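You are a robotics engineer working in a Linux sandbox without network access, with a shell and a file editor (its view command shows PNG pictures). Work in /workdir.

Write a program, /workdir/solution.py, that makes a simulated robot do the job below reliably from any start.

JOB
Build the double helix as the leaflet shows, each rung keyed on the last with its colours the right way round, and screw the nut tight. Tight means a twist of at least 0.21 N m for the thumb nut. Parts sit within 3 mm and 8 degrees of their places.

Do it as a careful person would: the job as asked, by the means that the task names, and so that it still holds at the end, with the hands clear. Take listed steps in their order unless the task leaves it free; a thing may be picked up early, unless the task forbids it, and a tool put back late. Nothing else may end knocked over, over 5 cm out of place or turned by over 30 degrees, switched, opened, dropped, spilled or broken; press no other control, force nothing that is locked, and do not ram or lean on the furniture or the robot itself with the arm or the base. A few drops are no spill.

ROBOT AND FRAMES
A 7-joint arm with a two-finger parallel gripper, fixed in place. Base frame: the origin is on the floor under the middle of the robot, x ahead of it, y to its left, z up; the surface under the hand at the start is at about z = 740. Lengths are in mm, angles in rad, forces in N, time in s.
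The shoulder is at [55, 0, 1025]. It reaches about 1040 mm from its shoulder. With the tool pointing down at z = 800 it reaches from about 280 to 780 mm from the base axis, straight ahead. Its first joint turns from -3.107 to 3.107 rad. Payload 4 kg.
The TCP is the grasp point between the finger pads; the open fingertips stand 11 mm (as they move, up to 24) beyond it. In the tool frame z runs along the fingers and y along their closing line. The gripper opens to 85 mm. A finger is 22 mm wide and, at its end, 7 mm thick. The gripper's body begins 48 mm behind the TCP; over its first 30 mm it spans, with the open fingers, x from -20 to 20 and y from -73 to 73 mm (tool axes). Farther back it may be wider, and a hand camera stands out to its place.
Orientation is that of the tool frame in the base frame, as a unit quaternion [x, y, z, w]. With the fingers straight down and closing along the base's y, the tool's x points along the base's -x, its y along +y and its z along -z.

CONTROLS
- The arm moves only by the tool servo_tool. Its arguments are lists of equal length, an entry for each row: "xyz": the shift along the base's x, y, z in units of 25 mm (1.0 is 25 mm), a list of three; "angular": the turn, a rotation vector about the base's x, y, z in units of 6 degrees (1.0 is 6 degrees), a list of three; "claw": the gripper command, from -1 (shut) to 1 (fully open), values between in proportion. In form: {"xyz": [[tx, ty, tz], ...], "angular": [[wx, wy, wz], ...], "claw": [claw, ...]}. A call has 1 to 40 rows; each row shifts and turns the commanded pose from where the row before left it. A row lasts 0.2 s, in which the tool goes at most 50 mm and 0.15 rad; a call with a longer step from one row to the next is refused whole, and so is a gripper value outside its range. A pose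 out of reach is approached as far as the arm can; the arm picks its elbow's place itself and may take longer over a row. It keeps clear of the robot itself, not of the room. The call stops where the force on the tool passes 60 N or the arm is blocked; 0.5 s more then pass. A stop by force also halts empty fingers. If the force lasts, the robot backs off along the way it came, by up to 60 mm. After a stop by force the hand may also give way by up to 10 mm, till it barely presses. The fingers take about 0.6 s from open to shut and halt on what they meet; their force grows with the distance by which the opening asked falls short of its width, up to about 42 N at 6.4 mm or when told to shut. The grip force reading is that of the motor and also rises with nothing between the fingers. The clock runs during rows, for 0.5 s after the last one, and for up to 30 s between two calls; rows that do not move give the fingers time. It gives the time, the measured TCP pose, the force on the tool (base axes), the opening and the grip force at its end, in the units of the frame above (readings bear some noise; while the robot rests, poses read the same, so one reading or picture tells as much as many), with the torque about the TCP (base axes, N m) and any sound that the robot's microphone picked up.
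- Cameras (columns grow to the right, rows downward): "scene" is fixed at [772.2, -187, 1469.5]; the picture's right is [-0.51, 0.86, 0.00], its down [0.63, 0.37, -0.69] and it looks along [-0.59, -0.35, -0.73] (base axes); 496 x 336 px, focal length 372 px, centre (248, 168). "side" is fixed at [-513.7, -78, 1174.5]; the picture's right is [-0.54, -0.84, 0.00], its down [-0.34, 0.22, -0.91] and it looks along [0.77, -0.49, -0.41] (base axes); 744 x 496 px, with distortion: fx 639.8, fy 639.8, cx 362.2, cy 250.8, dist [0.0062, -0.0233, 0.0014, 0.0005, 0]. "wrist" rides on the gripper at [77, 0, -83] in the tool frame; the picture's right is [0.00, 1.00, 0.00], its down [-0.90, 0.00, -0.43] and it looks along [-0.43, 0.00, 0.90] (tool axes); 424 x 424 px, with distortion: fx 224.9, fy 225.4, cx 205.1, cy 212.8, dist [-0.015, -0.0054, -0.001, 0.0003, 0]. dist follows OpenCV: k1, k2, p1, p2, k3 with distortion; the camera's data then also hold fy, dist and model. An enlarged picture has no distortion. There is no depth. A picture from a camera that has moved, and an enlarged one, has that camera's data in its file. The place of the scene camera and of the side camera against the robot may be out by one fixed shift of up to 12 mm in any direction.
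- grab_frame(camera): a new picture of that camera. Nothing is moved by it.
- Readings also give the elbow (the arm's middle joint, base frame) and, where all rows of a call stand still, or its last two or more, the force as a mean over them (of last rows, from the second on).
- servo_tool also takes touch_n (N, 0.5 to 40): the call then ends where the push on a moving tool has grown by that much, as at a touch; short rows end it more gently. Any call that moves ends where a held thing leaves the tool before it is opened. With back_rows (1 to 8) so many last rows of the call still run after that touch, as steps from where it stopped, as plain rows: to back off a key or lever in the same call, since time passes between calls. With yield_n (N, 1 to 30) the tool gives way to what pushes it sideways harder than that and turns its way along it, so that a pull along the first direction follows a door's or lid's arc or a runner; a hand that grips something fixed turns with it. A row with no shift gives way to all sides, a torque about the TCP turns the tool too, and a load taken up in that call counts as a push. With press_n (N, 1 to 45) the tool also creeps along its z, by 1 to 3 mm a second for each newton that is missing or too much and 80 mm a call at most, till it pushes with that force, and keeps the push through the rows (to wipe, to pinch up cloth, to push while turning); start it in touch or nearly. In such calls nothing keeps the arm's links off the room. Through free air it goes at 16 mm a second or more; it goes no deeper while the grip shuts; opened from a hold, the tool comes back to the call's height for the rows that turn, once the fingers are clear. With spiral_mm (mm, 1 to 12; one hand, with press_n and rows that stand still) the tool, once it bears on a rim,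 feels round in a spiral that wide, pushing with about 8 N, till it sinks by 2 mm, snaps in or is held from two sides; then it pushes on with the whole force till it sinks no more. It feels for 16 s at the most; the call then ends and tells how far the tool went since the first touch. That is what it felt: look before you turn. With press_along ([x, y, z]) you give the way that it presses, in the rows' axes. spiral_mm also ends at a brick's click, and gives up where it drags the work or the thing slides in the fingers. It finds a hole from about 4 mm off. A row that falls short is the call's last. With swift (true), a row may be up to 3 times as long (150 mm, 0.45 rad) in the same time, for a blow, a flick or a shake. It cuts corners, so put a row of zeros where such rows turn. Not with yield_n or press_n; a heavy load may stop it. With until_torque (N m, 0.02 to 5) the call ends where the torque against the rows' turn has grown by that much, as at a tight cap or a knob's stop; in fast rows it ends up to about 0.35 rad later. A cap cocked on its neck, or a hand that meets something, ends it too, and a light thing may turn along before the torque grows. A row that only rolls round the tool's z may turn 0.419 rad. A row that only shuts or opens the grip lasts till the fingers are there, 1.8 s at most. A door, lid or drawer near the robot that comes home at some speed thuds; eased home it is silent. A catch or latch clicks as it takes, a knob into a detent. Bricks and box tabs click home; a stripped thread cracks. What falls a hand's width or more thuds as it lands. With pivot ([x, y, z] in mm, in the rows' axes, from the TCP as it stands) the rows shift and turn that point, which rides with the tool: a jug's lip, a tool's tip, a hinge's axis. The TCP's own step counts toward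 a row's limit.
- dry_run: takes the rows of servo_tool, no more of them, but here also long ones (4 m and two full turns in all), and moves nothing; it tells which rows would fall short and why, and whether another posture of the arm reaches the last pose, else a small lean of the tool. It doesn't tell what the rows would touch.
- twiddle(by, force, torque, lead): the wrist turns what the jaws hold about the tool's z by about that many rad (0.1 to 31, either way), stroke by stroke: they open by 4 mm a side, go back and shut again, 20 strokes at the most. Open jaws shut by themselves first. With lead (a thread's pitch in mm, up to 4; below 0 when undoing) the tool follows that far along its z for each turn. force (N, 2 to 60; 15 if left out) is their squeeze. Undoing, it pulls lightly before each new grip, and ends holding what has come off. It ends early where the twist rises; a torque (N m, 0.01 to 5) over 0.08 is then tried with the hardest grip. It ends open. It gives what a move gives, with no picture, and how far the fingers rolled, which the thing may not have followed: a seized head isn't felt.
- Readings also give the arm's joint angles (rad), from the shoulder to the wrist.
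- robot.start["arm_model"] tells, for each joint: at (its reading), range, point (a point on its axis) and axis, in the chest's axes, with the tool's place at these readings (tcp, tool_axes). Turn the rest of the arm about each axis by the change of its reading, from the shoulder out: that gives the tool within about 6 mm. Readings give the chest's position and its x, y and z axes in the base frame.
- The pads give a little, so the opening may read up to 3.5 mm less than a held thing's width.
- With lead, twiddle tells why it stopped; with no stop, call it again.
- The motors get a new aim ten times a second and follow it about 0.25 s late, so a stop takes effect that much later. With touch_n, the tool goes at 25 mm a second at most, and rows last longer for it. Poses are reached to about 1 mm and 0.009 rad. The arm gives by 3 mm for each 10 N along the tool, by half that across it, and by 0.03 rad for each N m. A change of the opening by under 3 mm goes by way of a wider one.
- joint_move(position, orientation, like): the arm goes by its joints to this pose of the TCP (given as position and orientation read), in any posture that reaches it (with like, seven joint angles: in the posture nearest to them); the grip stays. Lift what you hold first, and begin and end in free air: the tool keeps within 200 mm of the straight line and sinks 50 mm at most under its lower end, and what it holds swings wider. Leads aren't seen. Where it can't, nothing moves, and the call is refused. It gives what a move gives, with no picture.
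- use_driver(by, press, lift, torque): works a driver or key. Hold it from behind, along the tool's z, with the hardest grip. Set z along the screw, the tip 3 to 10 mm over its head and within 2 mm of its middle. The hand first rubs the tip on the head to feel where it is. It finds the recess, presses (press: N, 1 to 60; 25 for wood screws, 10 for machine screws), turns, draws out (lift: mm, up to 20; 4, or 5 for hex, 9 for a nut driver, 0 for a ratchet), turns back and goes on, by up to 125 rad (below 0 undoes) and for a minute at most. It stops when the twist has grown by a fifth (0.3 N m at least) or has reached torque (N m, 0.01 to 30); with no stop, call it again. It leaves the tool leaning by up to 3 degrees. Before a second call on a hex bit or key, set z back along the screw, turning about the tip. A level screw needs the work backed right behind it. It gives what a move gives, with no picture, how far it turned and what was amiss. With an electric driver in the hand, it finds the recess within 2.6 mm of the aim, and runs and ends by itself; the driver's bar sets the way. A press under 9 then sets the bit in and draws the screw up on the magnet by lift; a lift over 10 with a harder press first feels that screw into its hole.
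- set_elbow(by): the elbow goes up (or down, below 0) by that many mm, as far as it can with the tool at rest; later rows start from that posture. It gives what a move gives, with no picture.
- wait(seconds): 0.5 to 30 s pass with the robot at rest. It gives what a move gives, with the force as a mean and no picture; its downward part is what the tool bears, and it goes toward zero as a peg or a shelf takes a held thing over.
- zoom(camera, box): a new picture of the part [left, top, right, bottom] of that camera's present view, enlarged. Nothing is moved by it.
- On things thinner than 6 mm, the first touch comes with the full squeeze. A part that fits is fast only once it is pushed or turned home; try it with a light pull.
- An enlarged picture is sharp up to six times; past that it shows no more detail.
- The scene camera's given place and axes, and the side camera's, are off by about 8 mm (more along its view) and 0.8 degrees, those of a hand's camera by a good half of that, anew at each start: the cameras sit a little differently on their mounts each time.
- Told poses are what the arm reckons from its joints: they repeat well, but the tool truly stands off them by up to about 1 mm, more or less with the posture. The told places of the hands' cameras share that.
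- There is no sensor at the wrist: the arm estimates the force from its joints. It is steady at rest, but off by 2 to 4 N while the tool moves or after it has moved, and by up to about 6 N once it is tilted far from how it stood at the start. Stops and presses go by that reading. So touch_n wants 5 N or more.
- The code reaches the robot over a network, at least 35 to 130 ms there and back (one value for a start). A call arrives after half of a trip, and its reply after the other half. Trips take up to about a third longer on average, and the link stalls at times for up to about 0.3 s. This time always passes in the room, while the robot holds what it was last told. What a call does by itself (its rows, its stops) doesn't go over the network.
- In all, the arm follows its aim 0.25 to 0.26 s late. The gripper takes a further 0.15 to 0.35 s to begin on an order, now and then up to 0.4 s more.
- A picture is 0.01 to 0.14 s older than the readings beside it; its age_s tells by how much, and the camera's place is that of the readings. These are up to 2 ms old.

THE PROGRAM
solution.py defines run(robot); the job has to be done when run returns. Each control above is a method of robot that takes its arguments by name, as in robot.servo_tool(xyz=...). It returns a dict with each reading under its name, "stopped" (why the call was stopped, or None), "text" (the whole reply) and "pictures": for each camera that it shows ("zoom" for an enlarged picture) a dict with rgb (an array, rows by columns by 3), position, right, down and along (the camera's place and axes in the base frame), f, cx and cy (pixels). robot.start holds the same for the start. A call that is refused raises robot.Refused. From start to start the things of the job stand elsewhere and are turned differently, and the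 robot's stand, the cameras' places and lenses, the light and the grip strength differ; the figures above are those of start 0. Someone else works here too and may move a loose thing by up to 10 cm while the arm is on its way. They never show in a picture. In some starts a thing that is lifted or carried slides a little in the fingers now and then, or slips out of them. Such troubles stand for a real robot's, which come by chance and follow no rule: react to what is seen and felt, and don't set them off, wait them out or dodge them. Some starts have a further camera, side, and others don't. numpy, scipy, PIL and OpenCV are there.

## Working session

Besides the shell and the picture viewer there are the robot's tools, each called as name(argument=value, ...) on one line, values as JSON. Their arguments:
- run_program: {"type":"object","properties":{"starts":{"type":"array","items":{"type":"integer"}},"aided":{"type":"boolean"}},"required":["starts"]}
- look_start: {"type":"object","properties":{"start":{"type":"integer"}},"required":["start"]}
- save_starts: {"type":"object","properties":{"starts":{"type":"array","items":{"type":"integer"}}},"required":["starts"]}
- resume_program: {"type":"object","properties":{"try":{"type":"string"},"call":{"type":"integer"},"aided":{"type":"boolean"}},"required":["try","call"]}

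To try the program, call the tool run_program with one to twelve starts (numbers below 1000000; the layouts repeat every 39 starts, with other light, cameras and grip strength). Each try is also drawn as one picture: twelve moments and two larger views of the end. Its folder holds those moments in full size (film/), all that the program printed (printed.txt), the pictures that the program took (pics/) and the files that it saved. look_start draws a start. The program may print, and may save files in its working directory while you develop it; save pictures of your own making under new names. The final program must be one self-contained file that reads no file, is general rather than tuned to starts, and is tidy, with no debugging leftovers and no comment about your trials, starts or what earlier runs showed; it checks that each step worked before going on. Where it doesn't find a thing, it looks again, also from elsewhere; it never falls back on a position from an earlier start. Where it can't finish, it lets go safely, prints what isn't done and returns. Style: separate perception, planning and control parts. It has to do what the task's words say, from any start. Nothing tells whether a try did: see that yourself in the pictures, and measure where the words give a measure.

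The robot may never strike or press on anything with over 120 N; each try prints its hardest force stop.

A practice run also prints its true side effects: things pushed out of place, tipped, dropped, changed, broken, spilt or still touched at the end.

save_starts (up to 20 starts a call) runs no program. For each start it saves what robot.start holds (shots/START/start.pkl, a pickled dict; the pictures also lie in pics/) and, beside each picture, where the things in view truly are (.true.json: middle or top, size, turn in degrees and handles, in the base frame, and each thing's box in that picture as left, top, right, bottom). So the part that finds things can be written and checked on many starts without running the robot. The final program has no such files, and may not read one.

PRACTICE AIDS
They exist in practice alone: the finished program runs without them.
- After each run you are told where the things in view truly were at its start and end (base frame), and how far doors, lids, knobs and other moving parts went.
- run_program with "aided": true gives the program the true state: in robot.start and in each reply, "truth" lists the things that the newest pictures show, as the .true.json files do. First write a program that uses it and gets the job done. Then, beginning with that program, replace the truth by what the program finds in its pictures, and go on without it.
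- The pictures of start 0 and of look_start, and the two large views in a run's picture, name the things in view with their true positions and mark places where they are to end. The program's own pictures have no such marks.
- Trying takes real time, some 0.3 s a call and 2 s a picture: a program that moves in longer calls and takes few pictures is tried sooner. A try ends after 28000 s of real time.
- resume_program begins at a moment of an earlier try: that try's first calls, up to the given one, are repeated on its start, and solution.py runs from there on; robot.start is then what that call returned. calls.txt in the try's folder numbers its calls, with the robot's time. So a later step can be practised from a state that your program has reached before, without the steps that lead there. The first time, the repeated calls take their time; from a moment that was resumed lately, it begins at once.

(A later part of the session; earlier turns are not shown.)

run_program(starts=[16,55,40,41,43,46,48,51,54])

```text
start 16: the program ran to its end; ended at 828 s after 501 calls; force stops 0; side effects: none; picture: runs/033_start16/film.png
truly, at the start (base frame, mm): helix stand middle [220.0, -411.0, 847.0], turned -69.0 degrees; red and yellow rung middle [359.0, -431.0, 753.0], turned -92.0 degrees; green and blue rung middle [-95.0, -592.0, 753.0], turned 82.0 degrees; red and yellow rung middle [135.0, -596.0, 753.0], turned -116.0 degrees; green and blue rung middle [524.0, -429.0, 753.0], turned 119.0 degrees; green and blue rung middle [85.0, -445.0, 753.0], turned -88.0 degrees; red and yellow rung middle [268.0, -609.0, 753.0], turned 66.0 degrees; green and blue rung middle [-7.0, -416.0, 753.0], turned 88.0 degrees; red and yellow rung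 middle [-7.0, -583.0, 753.0], turned -81.0 degrees; red and yellow rung middle [443.0, -581.0, 753.0], turned -85.0 degrees; green and blue rung middle [435.0, -445.0, 753.0], turned -94.0 degrees; thumb nut middle [525.0, -602.0, 749.0], turned -113.0 degrees
truly, at the end (base frame, mm): helix stand middle [220.0, -411.0, 847.0], turned -69.0 degrees; red and yellow rung middle [220.0, -411.0, 897.0], turned 9.0 degrees; green and blue rung middle [220.0, -411.0, 931.0], turned 82.0 degrees; red and yellow rung middle [220.0, -411.0, 812.0], turned -175.0 degrees; green and blue rung middle [219.0, -411.0, 880.0], turned 155.0 degrees; green and blue rung middle [220.0, -411.0, 795.0], turned -32.0 degrees; red and yellow rung middle [220.0, -411.0, 778.0], turned -69.0 degrees; green and blue rung middle [220.0, -411.0, 829.0], turned -137.0 degrees; red and yellow rung middle [220.0, -411.0, 914.0], turned -134.0 degrees; red and yellow rung middle [220.0, -411.0, 863.0], turned 117.0 degrees; green and blue rung middle [219.0, -411.0, 846.0], turned -101.0 degrees; thumb nut middle [220.0, -411.0, 949.0], turned -125.0 degrees
-0.2 0.4|0.0 0.0 0.8> 0.00
shut t614 <439.9 -451.8 767.6|-0.0 0.1 -43.9> e[-0.  -0.1  0.5] F[-0.2, 0.3, 1.9] o30.7 j[-1.2  1.1 -0.7  1.3  0.7  1.1 -0.4]  
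#184 held held 0.99 <0.0 -0.2 26.1|-0.5 0.5 -134.2>
travel True t621 <220.2 -410.2 1026.0|-0.6 0.1 -68.7> e[0. 0. 0.] F[-0.2, 0.1, 0.2] o30.7 j[-1.8  0.5 -0.9  1.5  0.4  1.4 -0.3]   [539.17 1.29 0.96 -0.01]
#185 held held 1.00 <0.3 -0.2 25.9|-0.4 0.5 -134.1>
#186 stand stand 0.94 0.88 <220.2 -411.0 741.0|0.1 0.1 -62.2>
top rung 0.81 <0.2 0.5 -0.2|0.2 0.1 0.2>
#187 held held 0.99 <-0.0 -0.1 26.0|-0.3 0.5 -134.3>
over tip t626 <219.7 -411.1 984.3|-0.7 -0.2 -69.1> e[-0.2  0.1  0.1] F[0.5, 1.1, 0.9] o30.7 j[-1.8  0.5 -0.9  1.6  0.4  1.2 -0.4]   <-0.1 0.5 0.3|0.0 0.1 -0.2>
#188 held held 0.97 <-0.1 0.1 26.1|-0.1 0.8 -133.9>
threaded t627 <220.2 -411.5 974.6|-0.7 -0.2 -69.1> e[ 0.1 -0.2  0. ] F[0.0, -0.5, 3.1] o30.7 j[-1.8  0.5 -0.9  1.6  0.4  1.2 -0.4] stopped in row 4: the force on the tool changed by as much as was asked; the commanded pose now lies on the row's line,   207.53
#189 nut_on_rod nut on rod 0.99 <0.4 -0.0 206.4|0.3 0.1 60.6>
nut 206.36 t660 <220.2 -411.4 973.1|-1.3 -0.2 -69.1> e[0. 0. 0.] F[1.0, -0.4, 0.6] o45.6 j[-1.3  0.4 -0.2  1.6  0.1  1.1 -0.1]  ['fingers rolled: 6.283', 'strokes: 4']
#190 nut_on_rod nut on rod 1.00 <-0.2 0.3 203.8|-0.2 -0.1 62.7>
nut 203.76 t710 <220.1 -411.6 970.7|-0.7 0.5 143.2> e[0. 0. 0.] F[-0.2, -0.4, 0.1] o44.5 j[-0.6  0.5  1.   1.7 -0.5  1.2 -2.1]  ['fingers rolled: 12.008', 'strokes: 5']
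#191 nut_on_rod nut on rod 0.99 <-0.1 -0.0 201.6|-0.1 -0.3 65.2>
nut 201.56 t770 <219.5 -411.8 968.3|-0.1 -0.0 176.2> e[0. 0. 0.] F[1.1, 0.7, 1.3] o44.5 j[-0.6  0.5  1.   1.7 -0.4  1.2 -1.6]  ['fingers rolled: 12.008', 'strokes: 5']
!! t813 <220.3 -411.8 967.6|-0.5 -0.4 141.0> e[0. 0. 0.] F[1.0, -0.2, 0.6] o44.0 j[-0.5  0.6  1.1  1.6 -0.5  1.3 -2.1] the twist at the wrist rose to the torque asked for ['fingers rolled: 7.348', 'strokes: 5']
#192 nut_on_rod nut on rod 0.98 <-0.3 0.3 199.5|-0.0 -0.3 64.6>
nut 199.51 t813 <220.3 -411.8 967.6|-0.5 -0.4 141.0> e[0. 0. 0.] F[1.0, -0.2, 0.6] o44.0 j[-0.5  0.6  1.1  1.6 -0.5  1.3 -2.1] the twist at the wrist rose to the torque asked for ['fingers rolled: 7.348', 'strokes: 5']
!! t827 <220.2 -411.1 967.1|-0.2 0.0 124.3> e[0. 0. 0.] F[0.5, -1.1, 1.1] o46.7 j[-0.5  0.6  1.2  1.7 -0.6  1.3 -2.4] the twist at the wrist rose to the torque asked for ['fingers rolled: 0.017', 'strokes: 2']
Done: all rungs sit in their places and the nut is tight.

start 55: the program ran to its end; ended at 882 s after 525 calls; force stops 0; side effects: none; picture: runs/033_start55/film.png
truly, at the start (base frame, mm): helix stand middle [220.0, -411.0, 847.0], turned -69.0 degrees; red and yellow rung middle [359.0, -431.0, 753.0], turned -92.0 degrees; green and blue rung middle [-95.0, -592.0, 753.0], turned 82.0 degrees; red and yellow rung middle [135.0, -596.0, 753.0], turned -116.0 degrees; green and blue rung middle [524.0, -430.0, 753.0], turned 119.0 degrees; green and blue rung middle [85.0, -445.0, 753.0], turned -88.0 degrees; red and yellow rung middle [268.0, -609.0, 753.0], turned 66.0 degrees; green and blue rung middle [-7.0, -416.0, 753.0], turned 88.0 degrees; red and yellow rung middle [-7.0, -583.0, 753.0], turned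 -81.0 degrees; red and yellow rung middle [443.0, -581.0, 753.0], turned -85.0 degrees; green and blue rung middle [435.0, -445.0, 753.0], turned -94.0 degrees; thumb nut middle [525.0, -602.0, 749.0], turned -113.0 degrees
truly, at the end (base frame, mm): helix stand middle [193.0, -463.0, 847.0], turned -68.0 degrees; red and yellow rung middle [194.0, -463.0, 897.0], turned 4.0 degrees; green and blue rung middle [194.0, -463.0, 931.0], turned 76.0 degrees; red and yellow rung middle [194.0, -463.0, 812.0], turned -176.0 degrees; green and blue rung middle [193.0, -463.0, 880.0], turned 148.0 degrees; green and blue rung middle [194.0, -463.0, 795.0], turned -32.0 degrees; red and yellow rung middle [193.0, -463.0, 778.0], turned -68.0 degrees; green and blue rung middle [194.0, -463.0, 829.0], turned -140.0 degrees; red and yellow rung middle [193.0, -463.0, 914.0], turned -140.0 degrees; red and yellow rung middle [193.0, -463.0, 863.0], turned 112.0 degrees; green and blue rung middle [194.0, -463.0, 846.0], turned -104.0 degrees; thumb nut middle [193.0, -463.0, 949.0], turned 170.0 degrees; helix leaflet middle [233.0, -840.0, 873.0], turned 163.0 degrees
] o48.4 j[-1.2  0.9 -0.5  1.3  0.4  1.1 -0.1]   [596.30 1.01 0.85 0.18]
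#195 neighbours #196 measure measure nut 0.97 <0.5 -0.6 0.4|-0.0 0.0 0.0> 0.00
shut t656 <393.2 -483.6 766.7|0.0 0.3 -45.2> e[-0.6 -0.1  0. ] F[-2.3, -1.7, 1.3] o30.8 j[-1.2  1.  -0.5  1.3  0.5  1.  -0.1]  
#197 held held 1.00 <0.5 -0.2 26.6|0.0 0.3 -45.7>
travel True t664 <192.9 -462.8 1025.8|-0.1 0.5 -74.0> e[0. 0. 0.] F[-0.2, 0.7, -1.5] o30.8 j[-1.6  0.5 -0.5  1.3  0.2  1.4 -0.2]   [573.77 1.35 0.97 -0.00]
#198 held held 0.99 <0.6 -0.3 26.3|0.0 0.3 -45.5>
#199 stand stand 0.94 0.90 <193.7 -462.7 740.3|0.0 -0.1 -67.6>
top rung 0.85 <0.6 0.2 -0.5|0.3 0.1 -0.0>
#200 held held 1.00 <0.3 -0.3 26.3|-0.0 0.3 -45.6>
over tip t668 <192.6 -462.1 984.0|-0.3 -0.1 -74.0> e[-0.2  0.1  0.2] F[-1.1, -0.9, 2.3] o30.8 j[-1.6  0.5 -0.5  1.5  0.2  1.2 -0.2]   <-0.6 -0.2 0.4|-0.4 -0.1 -0.1>
#201 held held 0.99 <0.5 -0.3 26.0|-0.2 0.2 -46.9>
threaded t670 <193.2 -462.4 973.9|-0.0 0.3 -74.0> e[-0.  -0.   1.8] F[-2.1, 0.2, 4.7] o30.4 j[-1.6  0.5 -0.5  1.5  0.2  1.2 -0.2]   207.56
#202 nut_on_rod nut on rod 0.99 <0.2 -0.0 206.1|0.0 -0.1 75.2>
nut 206.13 t694 <193.2 -462.5 972.7|0.2 -0.7 105.9> e[0. 0. 0.] F[-1.4, 0.7, 2.1] o45.6 j[-0.7  0.7  1.1  1.5 -0.6  1.4 -2.6]  ['fingers rolled: 6.283', 'strokes: 3']
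#203 nut_on_rod nut on rod 0.98 <0.1 -0.1 203.8|0.1 -0.1 77.5>
nut 203.76 t755 <192.8 -462.0 971.1|0.6 0.5 138.2> e[0. 0. 0.] F[-2.0, -0.6, 1.1] o44.8 j[-0.7  0.6  1.   1.5 -0.5  1.3 -2.1]  ['fingers rolled: 12.008', 'strokes: 5']
#204 nut_on_rod nut on rod 0.98 <0.2 0.2 201.7|0.0 -0.1 80.4>
nut 201.69 t815 <194.0 -462.8 966.7|-0.0 0.2 170.9> e[0. 0. 0.] F[-2.3, 0.7, 1.0] o44.4 j[-0.8  0.6  0.9  1.5 -0.4  1.3 -1.6]  ['fingers rolled: 12.008', 'strokes: 5']
!! t868 <193.3 -462.4 965.8|-0.3 1.0 -115.7> e[0. 0. 0.] F[-1.6, 0.4, -0.6] o44.4 j[-1.   0.5  0.5  1.5 -0.3  1.2 -0.5] the twist at the wrist rose to the torque asked for ['fingers rolled: 8.063', 'strokes: 6']
#205 nut_on_rod nut on rod 0.97 <0.1 0.1 199.8|0.1 0.0 63.5>
nut 199.85 t868 <193.3 -462.4 965.8|-0.3 1.0 -115.7> e[0. 0. 0.] F[-1.6, 0.4, -0.6] o44.4 j[-1.   0.5  0.5  1.5 -0.3  1.2 -0.5] the twist at the wrist rose to the torque asked for ['fingers rolled: 8.063', 'strokes: 6']
!! t881 <193.4 -462.2 965.9|0.3 -0.0 -121.8> e[0. 0. 0.] F[-0.1, -0.4, 2.5] o44.4 j[-0.9  0.5  0.6  1.5 -0.3  1.2 -0.6] the twist at the wrist rose to the torque asked for ['fingers rolled: 0.017', 'strokes: 2']
Done: all rungs sit in their places and the nut is tight.

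start 40: the program ran to its end; ended at 730 s after 461 calls; force stops 0; side effects: none; picture: runs/033_start40/film.png
truly, at the start (base frame, mm): helix stand middle [77.0, -396.0, 847.0], turned 87.0 degrees; red and yellow rung middle [213.0, -369.0, 753.0], turned -94.0 degrees; green and blue rung middle [-213.0, -458.0, 753.0], turned 91.0 degrees; red and yellow rung middle [-12.0, -562.0, 753.0], turned -99.0 degrees; green and blue rung middle [423.0, -351.0, 752.0], turned -135.0 degrees; green and blue rung middle [-54.0, -400.0, 753.0], turned -86.0 degrees; red and yellow rung middle [162.0, -567.0, 753.0], turned 89.0 degrees; green and blue rung middle [-131.0, -355.0, 753.0], turned 101.0 degrees; red and yellow rung middle [-102.0, -558.0, 753.0], turned -100.0 degrees; red and yellow rung middle [286.0, -539.0, 753.0], turned -77.0 degrees; green and blue rung middle [312.0, -389.0, 753.0], turned -105.0 degrees; thumb nut middle [361.0, -494.0, 749.0], turned -55.0 degrees
truly, at the end (base frame, mm): helix stand middle [77.0, -396.0, 847.0], turned 87.0 degrees; red and yellow rung middle [77.0, -396.0, 812.0], turned -21.0 degrees; green and blue rung middle [77.0, -396.0, 795.0], turned 123.0 degrees; red and yellow rung middle [77.0, -396.0, 778.0], turned 87.0 degrees; green and blue rung middle [76.0, -396.0, 846.0], turned 51.0 degrees; green and blue rung middle [76.0, -396.0, 880.0], turned -57.0 degrees; red and yellow rung middle [77.0, -396.0, 914.0], turned 14.0 degrees; green and blue rung middle [76.0, -397.0, 931.0], turned -130.0 degrees; red and yellow rung middle [77.0, -396.0, 897.0], turned 159.0 degrees; red and yellow rung middle [76.0, -396.0, 863.0], turned -93.0 degrees; green and blue rung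 middle [76.0, -396.0, 829.0], turned 15.0 degrees; thumb nut middle [77.0, -396.0, 949.0], turned -124.0 degrees
.82 -0.21]
#171 neighbours #172 measure measure nut 0.98 <1.4 -3.4 4.6|0.0 0.0 0.8> 0.00
shut t508 <361.3 -494.2 765.6|0.3 -0.1 -70.0> e[-0.2 -0.5 -0.1] F[-2.0, 1.7, -2.3] o30.8 j[-1.1  0.9 -0.1  1.3  0.1  0.9 -0.2]  
#173 held held 1.00 <-0.6 0.2 26.0|0.2 -0.4 -75.2>
#174 stand_has_moved #175 stand_from_afar afar 0.87 [-0.25  0.94]
travel True t517 <76.4 -397.0 1023.7|0.6 -0.4 -87.5> e[0. 0. 0.] F[-0.7, 1.7, -1.5] o30.8 j[-1.5  0.2  0.   1.7 -0.   1.2  0. ]   [501.53 1.24 0.95 0.01]
#176 held held 0.95 <-0.3 0.3 25.7|0.0 -0.4 -75.3>
#177 stand stand 0.95 0.88 <76.5 -395.5 739.8|0.0 -0.1 86.9>
top rung 0.85 <-0.3 -0.3 -0.9|0.0 -0.3 -0.3>
#178 held held 1.00 <-0.2 0.3 25.8|0.1 -0.4 -75.4>
over tip t521 <77.3 -396.4 982.8|-0.0 -0.3 -88.1> e[ 0.2 -0.1  0.1] F[-3.5, 1.8, -0.1] o30.8 j[-1.5  0.3  0.1  1.8 -0.   1.1  0. ]   <0.4 -0.2 0.3|-0.2 0.3 -0.1>
#179 held held 1.00 <-0.3 0.5 25.6|0.5 -0.5 -75.7>
threaded t522 <76.8 -396.4 972.6|0.4 -0.6 -88.2> e[ 0.  -0.2  1.6] F[-3.1, 0.6, 3.3] o30.8 j[-1.5  0.3  0.1  1.8 -0.   1.1  0. ]   207.25
#180 nut_on_rod nut on rod 1.00 <0.4 -0.1 205.6|0.1 0.1 -92.9>
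nut 205.58 t546 <76.5 -396.3 970.8|-0.2 0.6 91.8> e[0. 0. 0.] F[-2.3, 0.5, -0.8] o45.6 j[-0.6  0.6  1.4  1.8 -0.6  1.3 -2.5]  ['fingers rolled: 6.283', 'strokes: 3']
#181 nut_on_rod nut on rod 0.99 <0.1 0.1 203.1|0.0 0.1 -90.4>
nut 203.13 t605 <76.2 -395.7 968.0|-0.2 0.6 124.2> e[0. 0. 0.] F[-2.5, 1.3, -0.1] o44.8 j[-0.7  0.5  1.2  1.8 -0.5  1.2 -2.1]  ['fingers rolled: 12.008', 'strokes: 5']
#182 nut_on_rod nut on rod 0.98 <0.2 -0.0 200.9|0.1 0.0 -88.4>
nut 200.88 t664 <77.0 -396.1 966.7|0.2 1.1 156.5> e[0. 0. 0.] F[-1.3, 0.1, -0.2] o44.8 j[-0.8  0.4  1.1  1.8 -0.4  1.1 -1.6]  ['fingers rolled: 12.008', 'strokes: 5']
!! t716 <76.7 -396.1 965.1|-0.4 0.2 -137.8> e[0. 0. 0.] F[-3.8, 1.6, -0.7] o44.8 j[-0.9  0.4  0.8  1.8 -0.3  1.1 -0.6] the twist at the wrist rose to the torque asked for ['fingers rolled: 8.221', 'strokes: 6']
#183 nut_on_rod nut on rod 0.97 <-0.3 0.3 199.4|0.2 -0.1 -82.7>
nut 199.41 t716 <76.7 -396.1 965.1|-0.4 0.2 -137.8> e[0. 0. 0.] F[-3.8, 1.6, -0.7] o44.8 j[-0.9  0.4  0.8  1.8 -0.3  1.1 -0.6] the twist at the wrist rose to the torque asked for ['fingers rolled: 8.221', 'strokes: 6']
!! t728 <76.0 -396.4 964.8|-0.1 -0.2 -145.0> e[0. 0. 0.] F[-1.4, 1.2, 0.0] o44.8 j[-0.9  0.4  0.8  1.8 -0.3  1.1 -0.7] the twist at the wrist rose to the torque asked for ['fingers rolled: 0.017', 'strokes: 2']
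Done: all rungs sit in their places and the nut is tight.

start 41: the program ran to its end; ended at 883 s after 536 calls; force stops 0; side effects: none; picture: runs/033_start41/film.png
truly, at the start (base frame, mm): helix stand middle [184.0, -646.0, 847.0], turned 4.0 degrees; red and yellow rung middle [209.0, -478.0, 753.0], turned -109.0 degrees; green and blue rung middle [-133.0, -615.0, 753.0], turned 58.0 degrees; red and yellow rung middle [37.0, -647.0, 753.0], turned -104.0 degrees; green and blue rung middle [477.0, -543.0, 752.0], turned -102.0 degrees; green and blue rung middle [59.0, -500.0, 753.0], turned -103.0 degrees; red and yellow rung middle [307.0, -634.0, 753.0], turned 81.0 degrees; green and blue rung middle [-67.0, -471.0, 753.0], turned 101.0 degrees; red and yellow rung middle [-40.0, -650.0, 753.0], turned -93.0 degrees; red and yellow rung middle [387.0, -654.0, 753.0], turned -84.0 degrees; green and blue rung middle [319.0, -474.0, 753.0], turned -76.0 degrees; thumb nut middle [469.0, -712.0, 749.0], turned 24.0 degrees
truly, at the end (base frame, mm): helix stand middle [184.0, -646.0, 847.0], turned 3.0 degrees; red and yellow rung middle [185.0, -646.0, 863.0], turned -178.0 degrees; green and blue rung middle [184.0, -646.0, 931.0], turned 146.0 degrees; red and yellow rung middle [185.0, -646.0, 778.0], turned 2.0 degrees; green and blue rung middle [184.0, -646.0, 846.0], turned -34.0 degrees; green and blue rung middle [184.0, -646.0, 795.0], turned 38.0 degrees; red and yellow rung middle [184.0, -646.0, 897.0], turned 74.0 degrees; green and blue rung middle [184.0, -646.0, 829.0], turned -69.0 degrees; red and yellow rung middle [184.0, -646.0, 812.0], turned -106.0 degrees; red and yellow rung middle [184.0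, -646.0, 914.0], turned -70.0 degrees; green and blue rung middle [184.0, -646.0, 880.0], turned -142.0 degrees; thumb nut middle [184.0, -646.0, 949.0], turned -12.0 degrees; helix leaflet middle [106.0, -861.0, 873.0], turned -175.0 degrees
0.98 <-0.4 -0.8 0.7|0.0 0.0 -0.4> 0.00
shut t657 <322.9 -527.3 767.2|0.1 0.1 -75.5> e[-0.2  0.1  0.1] F[-0.4, -0.5, 1.0] o32.0 j[-1.3  1.  -0.5  1.3  0.5  1.  -0.5]  
#206 held held 1.00 <0.4 0.1 26.3|0.1 -0.1 -105.0>
#207 stand_has_moved #208 stand_from_afar afar 0 None
#209 stand_has_moved #210 stand_from_afar afar 0.89 [-0.42 -0.02]
travel True t666 <181.8 -639.1 1025.0|0.2 0.1 -78.9> e[0. 0. 0.] F[-1.2, 0.1, 1.9] o32.0 j[-1.5  1.  -0.5  0.4  0.4  1.8 -0.1]   [721.18 1.79 0.98 0.00]
#211 held held 0.97 <0.4 0.2 26.1|0.2 -0.2 -105.2>
#212 stand stand 0.91 0.81 <182.7 -646.6 740.8|0.0 0.1 4.2>
top rung 0.90 <0.5 -0.3 -0.5|-0.0 0.1 0.2>
#213 held held 1.00 <0.4 -0.1 26.2|0.0 -0.1 -105.1>
over tip t670 <182.0 -646.5 984.3|0.1 0.1 -79.4> e[-0.3 -0.1  0.2] F[-0.6, 0.0, 2.7] o32.0 j[-1.5  1.  -0.5  0.5  0.4  1.7 -0.1]   <-0.8 0.2 0.4|0.1 0.0 -0.1>
#214 held held 1.00 <0.4 0.1 26.2|0.4 -0.0 -105.1>
threaded t671 <183.1 -646.3 974.6|0.0 -0.4 -79.3> e[0.3 0.  2.2] F[-1.4, -1.0, 5.2] o32.0 j[-1.5  1.  -0.5  0.6  0.4  1.6 -0.1]   207.60
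#215 nut_on_rod nut on rod 0.96 <0.0 -0.1 206.1|-0.0 0.1 -8.5>
nut 206.10 t704 <183.1 -646.5 973.4|0.6 -0.1 -79.5> e[0. 0. 0.] F[-1.5, -0.3, 1.9] o47.5 j[-1.4  1.  -0.2  0.6  0.2  1.6 -0.1]  ['fingers rolled: 6.283', 'strokes: 4']
#216 nut_on_rod nut on rod 0.99 <-0.1 0.5 203.6|-0.0 0.1 -5.6>
nut 203.64 t755 <182.8 -645.8 970.9|-0.3 0.0 133.2> e[0. 0. 0.] F[-0.7, -1.4, 2.4] o47.5 j[-1.3  1.   0.5  0.6 -0.4  1.6 -2.4]  ['fingers rolled: 12.008', 'strokes: 5']
#217 nut_on_rod nut on rod 0.96 <-0.7 0.5 201.3|-0.2 0.1 -3.2>
nut 201.31 t815 <183.5 -646.2 967.3|-0.3 0.4 165.5> e[0. 0. 0.] F[-0.5, -0.8, 1.8] o47.5 j[-1.3  1.   0.5  0.6 -0.4  1.6 -1.9]  ['fingers rolled: 12.008', 'strokes: 5']
!! t869 <183.4 -646.3 967.4|-1.0 0.0 -70.7> e[0. 0. 0.] F[-1.6, -0.7, 1.8] o47.2 j[-1.3  0.9  0.1  0.6 -0.1  1.6  0.2] the twist at the wrist rose to the torque asked for ['fingers rolled: 7.837', 'strokes: 5']
#218 nut_on_rod nut on rod 0.94 <0.1 -0.2 199.7|0.0 0.2 -2.2>
nut 199.75 t869 <183.4 -646.3 967.4|-1.0 0.0 -70.7> e[0. 0. 0.] F[-1.6, -0.7, 1.8] o47.2 j[-1.3  0.9  0.1  0.6 -0.1  1.6  0.2] the twist at the wrist rose to the torque asked for ['fingers rolled: 7.837', 'strokes: 5']
!! t882 <183.2 -646.3 966.3|-0.1 0.2 -80.4> e[0. 0. 0.] F[-1.1, -0.5, 2.8] o45.5 j[-1.3  1.   0.2  0.6 -0.1  1.6  0. ] the twist at the wrist rose to the torque asked for ['fingers rolled: 0.017', 'strokes: 2']
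Done: all rungs sit in their places and the nut is tight.

start 43: the program ran to its end; ended at 1019 s after 634 calls; force stops 0; side effects: none; picture: runs/033_start43/film.png
truly, at the start (base frame, mm): helix stand middle [554.0, -394.0, 847.0], turned -39.0 degrees; red and yellow rung middle [529.0, -177.0, 753.0], turned -43.0 degrees; green and blue rung middle [239.0, -538.0, 752.0], turned -38.0 degrees; red and yellow rung middle [433.0, -465.0, 753.0], turned -47.0 degrees; green and blue rung middle [677.0, -35.0, 753.0], turned 115.0 degrees; green and blue rung middle [372.0, -335.0, 753.0], turned -10.0 degrees; red and yellow rung middle [660.0, -321.0, 753.0], turned 133.0 degrees; green and blue rung middle [246.0, -404.0, 753.0], turned 145.0 degrees; red and yellow rung middle [367.0, -508.0, 753.0], turned -33.0 degrees; red and yellow rung middle [712.0, -215.0, 753.0], turned -26.0 degrees; green and blue rung middle [574.0, -118.0, 753.0], turned -45.0 degrees; thumb nut middle [770.0, -85.0, 749.0], turned 115.0 degrees
truly, at the end (base frame, mm): helix stand middle [554.0, -394.0, 847.0], turned -39.0 degrees; red and yellow rung middle [554.0, -395.0, 863.0], turned 140.0 degrees; green and blue rung middle [554.0, -395.0, 931.0], turned 104.0 degrees; red and yellow rung middle [554.0, -394.0, 914.0], turned -113.0 degrees; green and blue rung middle [554.0, -394.0, 829.0], turned -112.0 degrees; green and blue rung middle [554.0, -395.0, 846.0], turned -76.0 degrees; red and yellow rung middle [554.0, -395.0, 812.0], turned -148.0 degrees; green and blue rung middle [554.0, -395.0, 795.0], turned -3.0 degrees; red and yellow rung middle [554.0, -394.0, 897.0], turned 32.0 degrees; red and yellow rung middle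 [554.0, -395.0, 778.0], turned -39.0 degrees; green and blue rung middle [554.0, -394.0, 880.0], turned 176.0 degrees; thumb nut middle [554.0, -394.0, 949.0], turned 19.0 degrees; helix leaflet middle [825.0, -477.0, 873.0], turned -149.0 degrees
.5] o48.1 j[-0.1  1.2  0.2  0.4 -0.2  1.5 -0.2]   [721.24 1.49 1.00 -0.24]
#228 neighbours #229 measure measure nut 0.95 <0.7 -0.4 0.1|-0.0 0.0 0.3> 0.00
shut t792 <769.9 -85.4 766.7|0.1 0.0 -20.0> e[-0.3  0.1  0.1] F[-0.9, 1.1, 0.5] o32.0 j[-0.1  1.3  0.2  0.5 -0.2  1.4 -0.2]  
#230 held held 1.00 <0.0 0.0 26.3|0.1 -0.2 -14.8>
travel True t800 <553.1 -394.1 1025.1|-0.4 -0.2 -38.3> e[0. 0. 0.] F[-1.0, 0.8, -1.2] o32.0 j[-0.6  0.9  0.2  0.6 -0.2  1.7  0.1]   [702.96 1.68 0.99 -0.00]
#231 held held 0.99 <0.3 -0.3 26.4|0.1 0.0 -14.6>
#232 stand stand 0.93 0.83 <553.8 -394.0 740.9|0.1 0.1 -39.0>
top rung 0.85 <0.3 -0.1 -1.1|0.3 0.1 -0.1>
#233 held held 0.99 <0.2 0.2 26.6|0.0 -0.0 -14.7>
over tip t804 <554.3 -394.2 985.2|0.1 0.0 -38.8> e[0.1 0.  0.3] F[-0.6, -0.1, -0.7] o32.0 j[-0.6  0.9  0.2  0.7 -0.2  1.6  0.1]   <0.3 0.2 0.6|0.1 0.0 -0.2>
#234 held held 1.00 <0.1 -0.1 26.0|-0.0 -0.0 -14.6>
threaded t806 <553.7 -394.9 974.0|0.1 0.0 -38.8> e[-0.3 -0.7  0.9] F[-2.4, 0.7, 1.0] o32.0 j[-0.6  0.9  0.2  0.8 -0.2  1.5  0.1]   207.06
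#235 nut_on_rod nut on rod 1.00 <0.0 -0.1 205.7|0.1 -0.1 45.2>
nut 205.68 t839 <553.5 -394.4 973.2|-0.2 -0.4 -38.6> e[0. 0. 0.] F[-0.6, 0.0, 0.1] o47.6 j[-0.6  0.8  0.2  0.8 -0.1  1.5  0.1]  ['fingers rolled: 6.283', 'strokes: 4']
#236 nut_on_rod nut on rod 0.98 <-0.5 -0.3 203.6|0.0 -0.2 47.7>
nut 203.62 t889 <553.2 -394.3 971.6|0.5 0.6 173.5> e[0. 0. 0.] F[-0.5, 0.4, -0.2] o47.6 j[-0.5  0.9  0.6  0.8 -0.5  1.5 -2.4]  ['fingers rolled: 12.008', 'strokes: 5']
#237 nut_on_rod nut on rod 0.99 <-0.5 -0.6 201.1|0.1 -0.2 49.9>
nut 201.15 t950 <553.8 -394.3 968.9|0.2 0.5 -154.3> e[0. 0. 0.] F[-1.3, -0.4, -0.1] o47.6 j[-0.5  0.9  0.5  0.8 -0.4  1.5 -1.8]  ['fingers rolled: 12.008', 'strokes: 5']
!! t1005 <553.6 -394.3 968.3|-0.4 0.5 -41.2> e[0. 0. 0.] F[-1.4, 0.2, 0.1] o47.6 j[-0.6  0.9  0.1  0.8 -0.1  1.5 -0. ] the twist at the wrist rose to the torque asked for ['fingers rolled: 8.011', 'strokes: 5']
#238 nut_on_rod nut on rod 0.95 <-0.2 -0.2 199.2|0.1 -0.0 41.7>
nut 199.21 t1005 <553.6 -394.3 968.3|-0.4 0.5 -41.2> e[0. 0. 0.] F[-1.4, 0.2, 0.1] o47.6 j[-0.6  0.9  0.1  0.8 -0.1  1.5 -0. ] the twist at the wrist rose to the torque asked for ['fingers rolled: 8.011', 'strokes: 5']
!! t1018 <553.7 -394.6 966.2|-0.3 0.0 -49.3> e[0. 0. 0.] F[-1.1, 0.9, -0.4] o45.5 j[-0.6  0.9  0.1  0.8 -0.1  1.5 -0.1] the twist at the wrist rose to the torque asked for ['fingers rolled: 0.017', 'strokes: 2']
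Done: all rungs sit in their places and the nut is tight.

start 46: the program ran to its end; ended at 1010 s after 612 calls; force stops 0; side effects: none; picture: runs/033_start46/film.png
truly, at the start (base frame, mm): helix stand middle [168.0, -537.0, 847.0], turned -170.0 degrees; red and yellow rung middle [312.0, -459.0, 753.0], turned -93.0 degrees; green and blue rung middle [-163.0, -547.0, 753.0], turned 89.0 degrees; red and yellow rung middle [40.0, -602.0, 753.0], turned -100.0 degrees; green and blue rung middle [519.0, -477.0, 753.0], turned 119.0 degrees; green and blue rung middle [40.0, -441.0, 753.0], turned -94.0 degrees; red and yellow rung middle [302.0, -601.0, 753.0], turned 83.0 degrees; green and blue rung middle [-70.0, -410.0, 753.0], turned 64.0 degrees; red and yellow rung middle [-38.0, -721.0, 753.0], turned -88.0 degrees; red and yellow rung middle [376.0, -594.0, 753.0], turned -95.0 degrees; green and blue rung middle [388.0, -409.0, 753.0], turned -78.0 degrees; thumb nut middle [556.0, -591.0, 749.0], turned 103.0 degrees
truly, at the end (base frame, mm): helix stand middle [168.0, -537.0, 847.0], turned -170.0 degrees; red and yellow rung middle [168.0, -537.0, 914.0], turned 117.0 degrees; green and blue rung middle [168.0, -537.0, 931.0], turned -27.0 degrees; red and yellow rung middle [168.0, -537.0, 778.0], turned -170.0 degrees; green and blue rung middle [169.0, -537.0, 829.0], turned 117.0 degrees; green and blue rung middle [168.0, -536.0, 795.0], turned -134.0 degrees; red and yellow rung middle [168.0, -537.0, 812.0], turned 81.0 degrees; green and blue rung middle [168.0, -537.0, 880.0], turned 45.0 degrees; red and yellow rung middle [168.0, -537.0, 897.0], turned -99.0 degrees; red and yellow rung middle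 [169.0, -537.0, 863.0], turned 9.0 degrees; green and blue rung middle [169.0, -537.0, 846.0], turned 153.0 degrees; thumb nut middle [168.0, -537.0, 949.0], turned 73.0 degrees; helix leaflet middle [285.0, -801.0, 873.0], turned 173.0 degrees

#224 neighbours #225 measure measure nut 0.96 <-0.6 0.9 0.1|0.0 -0.0 -0.2> 0.00
shut t783 <426.6 -457.3 765.6|-0.1 -0.0 -45.3> e[-0.1 -0.2 -0.4] F[0.2, -0.7, 1.8] o32.0 j[-1.   1.  -0.3  1.3  0.3  0.9 -0.1]  
#226 held held 0.97 <-0.0 0.3 25.4|0.3 0.1 -135.0>
#227 stand_has_moved #228 stand_from_afar afar 0.87 [ 0.43 -0.3 ]
travel True t792 <167.8 -536.8 1023.6|0.1 -0.3 -78.7> e[0. 0. 0.] F[0.3, 0.5, -0.2] o32.0 j[-1.5  0.6 -0.2  1.1  0.1  1.4 -0.1]   [626.91 1.44 0.99 0.00]
#229 held held 1.00 <0.2 0.1 25.4|0.4 -0.1 -135.1>
#230 stand stand 0.94 0.90 <167.6 -536.9 740.0|-0.1 -0.1 -170.1>
top rung 0.87 <0.6 -0.2 -0.7|-0.2 -0.1 -0.1>
#231 held held 1.00 <0.1 0.4 25.6|0.4 0.0 -135.2>
over tip t796 <167.6 -537.1 983.3|0.4 -0.7 -78.7> e[-0.2 -0.1  0.3] F[-1.9, -1.6, 1.2] o32.0 j[-1.5  0.6 -0.2  1.2  0.1  1.3 -0.1]   <-0.6 0.1 0.7|-0.4 0.2 0.1>
#232 held held 1.00 <0.4 0.4 25.6|0.9 0.1 -135.2>
threaded t798 <167.9 -536.5 972.8|0.3 -0.5 -78.7> e[-0.2  0.3  1.7] F[-2.1, 2.3, 3.2] o32.0 j[-1.5  0.6 -0.2  1.2  0.1  1.3 -0.1]   207.16
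#233 nut_on_rod nut on rod 0.97 <0.0 -0.1 206.0|-0.0 0.2 165.9>
nut 205.99 t821 <168.1 -537.1 971.5|0.1 0.2 100.9> e[0. 0. 0.] F[-1.7, 0.4, 0.7] o47.6 j[-0.9  0.7  0.9  1.3 -0.5  1.4 -2.8]  ['fingers rolled: 6.283', 'strokes: 3']
#234 nut_on_rod nut on rod 0.97 <-0.0 -0.2 203.6|-0.1 0.1 167.3>
nut 203.64 t881 <168.4 -537.0 969.4|0.7 0.3 133.3> e[0. 0. 0.] F[-1.3, -0.5, 0.9] o47.6 j[-0.9  0.7  0.9  1.3 -0.5  1.4 -2.2]  ['fingers rolled: 12.008', 'strokes: 5']
#235 nut_on_rod nut on rod 0.97 <0.3 -0.0 201.2|-0.1 0.1 168.9>
nut 201.21 t941 <168.6 -536.9 967.9|0.4 0.3 165.5> e[0. 0. 0.] F[-1.4, -1.5, -0.8] o47.6 j[-1.   0.7  0.8  1.3 -0.5  1.4 -1.7]  ['fingers rolled: 12.008', 'strokes: 5']
!! t996 <168.1 -537.6 967.0|-0.1 0.7 -78.6> e[0. 0. 0.] F[-0.4, -1.0, 1.0] o47.6 j[-1.2  0.6  0.3  1.2 -0.2  1.3  0.1] the twist at the wrist rose to the torque asked for ['fingers rolled: 8.186', 'strokes: 5']
#236 nut_on_rod nut on rod 0.95 <0.2 0.0 199.6|0.2 0.3 159.9>
nut 199.58 t996 <168.1 -537.6 967.0|-0.1 0.7 -78.6> e[0. 0. 0.] F[-0.4, -1.0, 1.0] o47.6 j[-1.2  0.6  0.3  1.2 -0.2  1.3  0.1] the twist at the wrist rose to the torque asked for ['fingers rolled: 8.186', 'strokes: 5']
!! t1009 <168.3 -537.4 965.4|-0.2 0.0 -84.1> e[0. 0. 0.] F[-1.6, -1.2, 0.0] o44.8 j[-1.2  0.6  0.3  1.2 -0.2  1.3  0. ] the twist at the wrist rose to the torque asked for ['fingers rolled: 0.017', 'strokes: 2']
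Done: all rungs sit in their places and the nut is tight.

start 48: the program ran to its end; ended at 988 s after 619 calls; force stops 0; side effects: none; picture: runs/033_start48/film.png
truly, at the start (base frame, mm): helix stand middle [462.0, -352.0, 847.0], turned -140.0 degrees; red and yellow rung middle [392.0, -189.0, 753.0], turned -59.0 degrees; green and blue rung middle [192.0, -502.0, 752.0], turned -43.0 degrees; red and yellow rung middle [391.0, -445.0, 753.0], turned -45.0 degrees; green and blue rung middle [686.0, -97.0, 753.0], turned 145.0 degrees; green and blue rung middle [282.0, -311.0, 753.0], turned -54.0 degrees; red and yellow rung middle [551.0, -262.0, 753.0], turned 129.0 degrees; green and blue rung middle [225.0, -388.0, 753.0], turned 112.0 degrees; red and yellow rung middle [351.0, -552.0, 753.0], turned -55.0 degrees; red and yellow rung middle [639.0, -206.0, 753.0], turned -34.0 degrees; green and blue rung middle [521.0, -76.0, 753.0], turned -88.0 degrees; thumb nut middle [644.0, 1.0, 749.0], turned 31.0 degrees
truly, at the end (base frame, mm): helix stand middle [462.0, -352.0, 847.0], turned -140.0 degrees; red and yellow rung middle [462.0, -352.0, 812.0], turned 112.0 degrees; green and blue rung middle [462.0, -352.0, 880.0], turned 76.0 degrees; red and yellow rung middle [462.0, -352.0, 778.0], turned -140.0 degrees; green and blue rung middle [462.0, -352.0, 829.0], turned 149.0 degrees; green and blue rung middle [462.0, -352.0, 846.0], turned -177.0 degrees; red and yellow rung middle [462.0, -352.0, 914.0], turned 147.0 degrees; green and blue rung middle [462.0, -352.0, 931.0], turned 3.0 degrees; red and yellow rung middle [462.0, -351.0, 863.0], turned 40.0 degrees; red and yellow rung middle [462.0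, -352.0, 897.0], turned -68.0 degrees; green and blue rung middle [462.0, -352.0, 795.0], turned -104.0 degrees; thumb nut middle [462.0, -352.0, 949.0], turned -36.0 degrees; helix leaflet middle [651.0, -443.0, 873.0], turned -135.0 degrees
 <-0.4 0.4 -0.6|0.0 0.0 0.1> 0.00
shut t762 <644.6 1.3 765.9|0.1 0.0 -14.6> e[-0.  -0.2 -0.3] F[-0.7, 0.2, 1.6] o31.9 j[-0.3  1.  -0.6  1.3  0.6  1.  -0.7]  
#242 held held 1.00 <-0.1 0.1 25.8|-0.2 -0.1 -15.0>
travel True t770 <462.5 -352.0 1024.6|0.4 0.0 -41.4> e[0. 0. 0.] F[-0.4, 0.7, -0.4] o31.9 j[-1.1  0.7 -0.7  1.1  0.4  1.5 -0.3]   [616.69 1.42 0.99 0.00]
#243 held held 1.00 <-0.1 -0.2 25.6|-0.1 -0.1 -15.1>
#244 stand stand 0.84 0.71 <462.0 -351.3 740.1|-0.1 -0.0 -140.3>
top rung 0.90 <-0.2 0.3 -1.1|0.0 0.1 -0.1>
#245 held held 0.99 <-0.3 -0.2 25.4|-0.1 -0.1 -15.1>
over tip t774 <462.4 -352.2 983.0|0.3 -0.1 -41.2> e[ 0.1 -0.1  0.2] F[0.5, 0.0, -1.0] o31.9 j[-1.1  0.7 -0.7  1.2  0.4  1.4 -0.3]   <0.4 -0.1 0.5|0.1 -0.1 -0.0>
#246 held held 0.99 <0.2 0.2 25.7|-0.2 -0.1 -15.0>
threaded t776 <462.5 -351.5 973.0|0.3 -0.0 -41.1> e[0.3 0.4 0. ] F[0.4, 0.1, 1.1] o31.9 j[-1.1  0.7 -0.7  1.3  0.4  1.3 -0.3] stopped in row 4: the force on the tool changed by as much as was asked; the commanded pose now lies on the row's line,   207.17
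#247 nut_on_rod nut on rod 0.95 <0.3 -0.5 205.9|0.0 -0.0 144.1>
nut 205.88 t798 <461.9 -351.7 971.9|-0.1 0.2 138.9> e[0. 0. 0.] F[0.0, 0.5, 0.2] o47.5 j[-0.3  0.7  0.7  1.3 -0.4  1.3 -2.8]  ['fingers rolled: 6.283', 'strokes: 3']
#248 nut_on_rod nut on rod 0.98 <0.4 -0.2 203.6|-0.0 -0.1 146.3>
nut 203.60 t859 <461.7 -351.4 968.9|-0.1 0.8 171.3> e[0. 0. 0.] F[-0.5, 0.4, -1.1] o47.5 j[-0.3  0.7  0.8  1.3 -0.5  1.3 -2.2]  ['fingers rolled: 12.008', 'strokes: 5']
#249 nut_on_rod nut on rod 0.97 <0.6 -0.4 201.3|0.0 -0.0 147.9>
nut 201.29 t919 <462.3 -351.3 966.9|-0.3 0.7 -156.6> e[0. 0. 0.] F[0.5, 0.5, -0.2] o47.5 j[-0.4  0.6  0.6  1.3 -0.4  1.3 -1.7]  ['fingers rolled: 12.008', 'strokes: 5']
!! t974 <461.8 -352.2 967.0|0.2 0.0 -97.0> e[0. 0. 0.] F[-0.3, 0.4, 0.5] o47.5 j[-0.5  0.6  0.4  1.3 -0.2  1.3 -0.8] the twist at the wrist rose to the torque asked for ['fingers rolled: 8.151', 'strokes: 5']
#250 nut_on_rod nut on rod 0.95 <0.1 0.0 199.4|0.1 -0.1 139.5>
nut 199.39 t974 <461.8 -352.2 967.0|0.2 0.0 -97.0> e[0. 0. 0.] F[-0.3, 0.4, 0.5] o47.5 j[-0.5  0.6  0.4  1.3 -0.2  1.3 -0.8] the twist at the wrist rose to the torque asked for ['fingers rolled: 8.151', 'strokes: 5']
!! t986 <462.1 -350.9 965.8|0.2 0.0 -102.8> e[0. 0. 0.] F[0.4, -0.5, -0.1] o44.4 j[-0.5  0.6  0.4  1.3 -0.2  1.3 -0.9] the twist at the wrist rose to the torque asked for ['fingers rolled: 0.035', 'strokes: 2']
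Done: all rungs sit in their places and the nut is tight.

start 51: the program ran to its end; ended at 857 s after 548 calls; force stops 0; side effects: none; picture: runs/033_start51/film.png
truly, at the start (base frame, mm): helix stand middle [181.0, -592.0, 847.0], turned 101.0 degrees; red and yellow rung middle [258.0, -414.0, 753.0], turned -117.0 degrees; green and blue rung middle [-117.0, -464.0, 752.0], turned 79.0 degrees; red and yellow rung middle [44.0, -574.0, 753.0], turned -82.0 degrees; green and blue rung middle [458.0, -426.0, 753.0], turned 87.0 degrees; green and blue rung middle [58.0, -433.0, 752.0], turned -175.0 degrees; red and yellow rung middle [307.0, -607.0, 753.0], turned 87.0 degrees; green and blue rung middle [-44.0, -445.0, 753.0], turned 91.0 degrees; red and yellow rung middle [-44.0, -644.0, 753.0], turned -88.0 degrees; red and yellow rung middle [399.0, -581.0, 753.0], turned -91.0 degrees; green and blue rung middle [362.0, -397.0, 753.0], turned -91.0 degrees; thumb nut middle [462.0, -584.0, 749.0], turned -179.0 degrees
truly, at the end (base frame, mm): helix stand middle [181.0, -592.0, 847.0], turned 101.0 degrees; red and yellow rung middle [181.0, -592.0, 897.0], turned 173.0 degrees; green and blue rung middle [181.0, -592.0, 829.0], turned 29.0 degrees; red and yellow rung middle [181.0, -592.0, 914.0], turned 28.0 degrees; green and blue rung middle [181.0, -592.0, 931.0], turned -116.0 degrees; green and blue rung middle [181.0, -593.0, 795.0], turned 137.0 degrees; red and yellow rung middle [181.0, -593.0, 778.0], turned 101.0 degrees; green and blue rung middle [181.0, -592.0, 880.0], turned -43.0 degrees; red and yellow rung middle [181.0, -593.0, 812.0], turned -7.0 degrees; red and yellow rung middle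 [181.0, -592.0, 863.0], turned -79.0 degrees; green and blue rung middle [181.0, -592.0, 846.0], turned 65.0 degrees; thumb nut middle [181.0, -592.0, 949.0], turned 88.0 degrees; helix leaflet middle [297.0, -874.0, 873.0], turned 171.0 degrees
|0.0 0.0 -43.9> e[-0.2  0.1  0.2] F[0.3, -0.3, -1.1] o31.9 j[-0.9  1.3  0.3  0.5 -0.3  1.4  0.3]  
#209 held held 0.99 <-0.2 0.5 25.4|-0.5 -0.6 -44.8>
#210 stand_has_moved #211 stand_from_afar afar 0.86 [0.4  0.31]
travel True t640 <181.3 -593.0 1024.2|0.7 0.0 -78.3> e[0. 0. 0.] F[1.9, -0.6, -1.4] o31.2 j[-1.2  0.8  0.4  0.8 -0.3  1.6  0.2]   [678.73 1.58 1.00 0.01]
#212 held held 0.98 <0.1 0.2 24.5|-0.2 -0.3 -36.2>
#213 stand stand 0.81 0.57 <180.8 -591.9 740.4|0.0 -0.1 101.2>
top rung 0.79 <0.0 0.6 -1.1|0.0 -0.1 -0.2>
#214 held held 0.98 <0.0 -0.2 24.3|-0.4 -0.1 -35.3>
over tip t644 <180.5 -593.3 982.0|0.6 -0.0 -69.1> e[-0.1 -0.3  0.1] F[1.0, -2.0, 0.0] o31.2 j[-1.2  0.8  0.4  0.9 -0.3  1.5  0.3]   <0.3 -0.8 0.3|0.1 -0.2 -0.0>
#215 held held 0.94 <0.0 0.6 24.5|-0.0 -0.1 -35.0>
threaded t646 <181.3 -592.0 971.5|0.1 -0.1 -69.1> e[0.6 0.6 0. ] F[1.0, -1.3, 0.0] o31.2 j[-1.2  0.8  0.4  1.  -0.3  1.4  0.3] stopped in row 4: the force on the tool changed by as much as was asked; the commanded pose now lies on the row's line,   206.58
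#216 nut_on_rod nut on rod 0.96 <0.5 0.0 205.1|0.0 0.1 -105.7>
nut 205.15 t669 <181.4 -592.2 970.3|-0.1 -0.1 110.7> e[0. 0. 0.] F[1.5, -1.8, 0.3] o46.9 j[-1.   0.9  0.9  1.  -0.6  1.5 -2.6]  ['fingers rolled: 6.283', 'strokes: 3']
#217 nut_on_rod nut on rod 0.99 <0.5 0.2 202.9|-0.1 0.2 -104.4>
nut 202.89 t728 <181.6 -592.5 969.9|-0.1 -0.3 143.3> e[0. 0. 0.] F[0.5, -1.9, -1.4] o46.9 j[-1.1  0.8  0.8  1.  -0.5  1.5 -2.1]  ['fingers rolled: 12.008', 'strokes: 5']
#218 nut_on_rod nut on rod 0.96 <0.5 0.3 200.5|0.0 -0.0 -102.5>
nut 200.47 t788 <181.5 -592.0 967.5|0.2 -0.6 176.0> e[0. 0. 0.] F[2.7, -1.7, 0.0] o46.0 j[-1.1  0.8  0.6  1.  -0.4  1.5 -1.6]  ['fingers rolled: 12.008', 'strokes: 5']
!! t843 <180.7 -591.3 963.8|0.4 0.1 -65.6> e[0. 0. 0.] F[0.8, -0.2, 0.1] o46.4 j[-1.3  0.8  0.2  1.  -0.1  1.4  0.3] the twist at the wrist rose to the torque asked for ['fingers rolled: 8.186', 'strokes: 5']
#219 nut_on_rod nut on rod 0.97 <0.2 0.1 198.9|0.2 0.0 -101.4>
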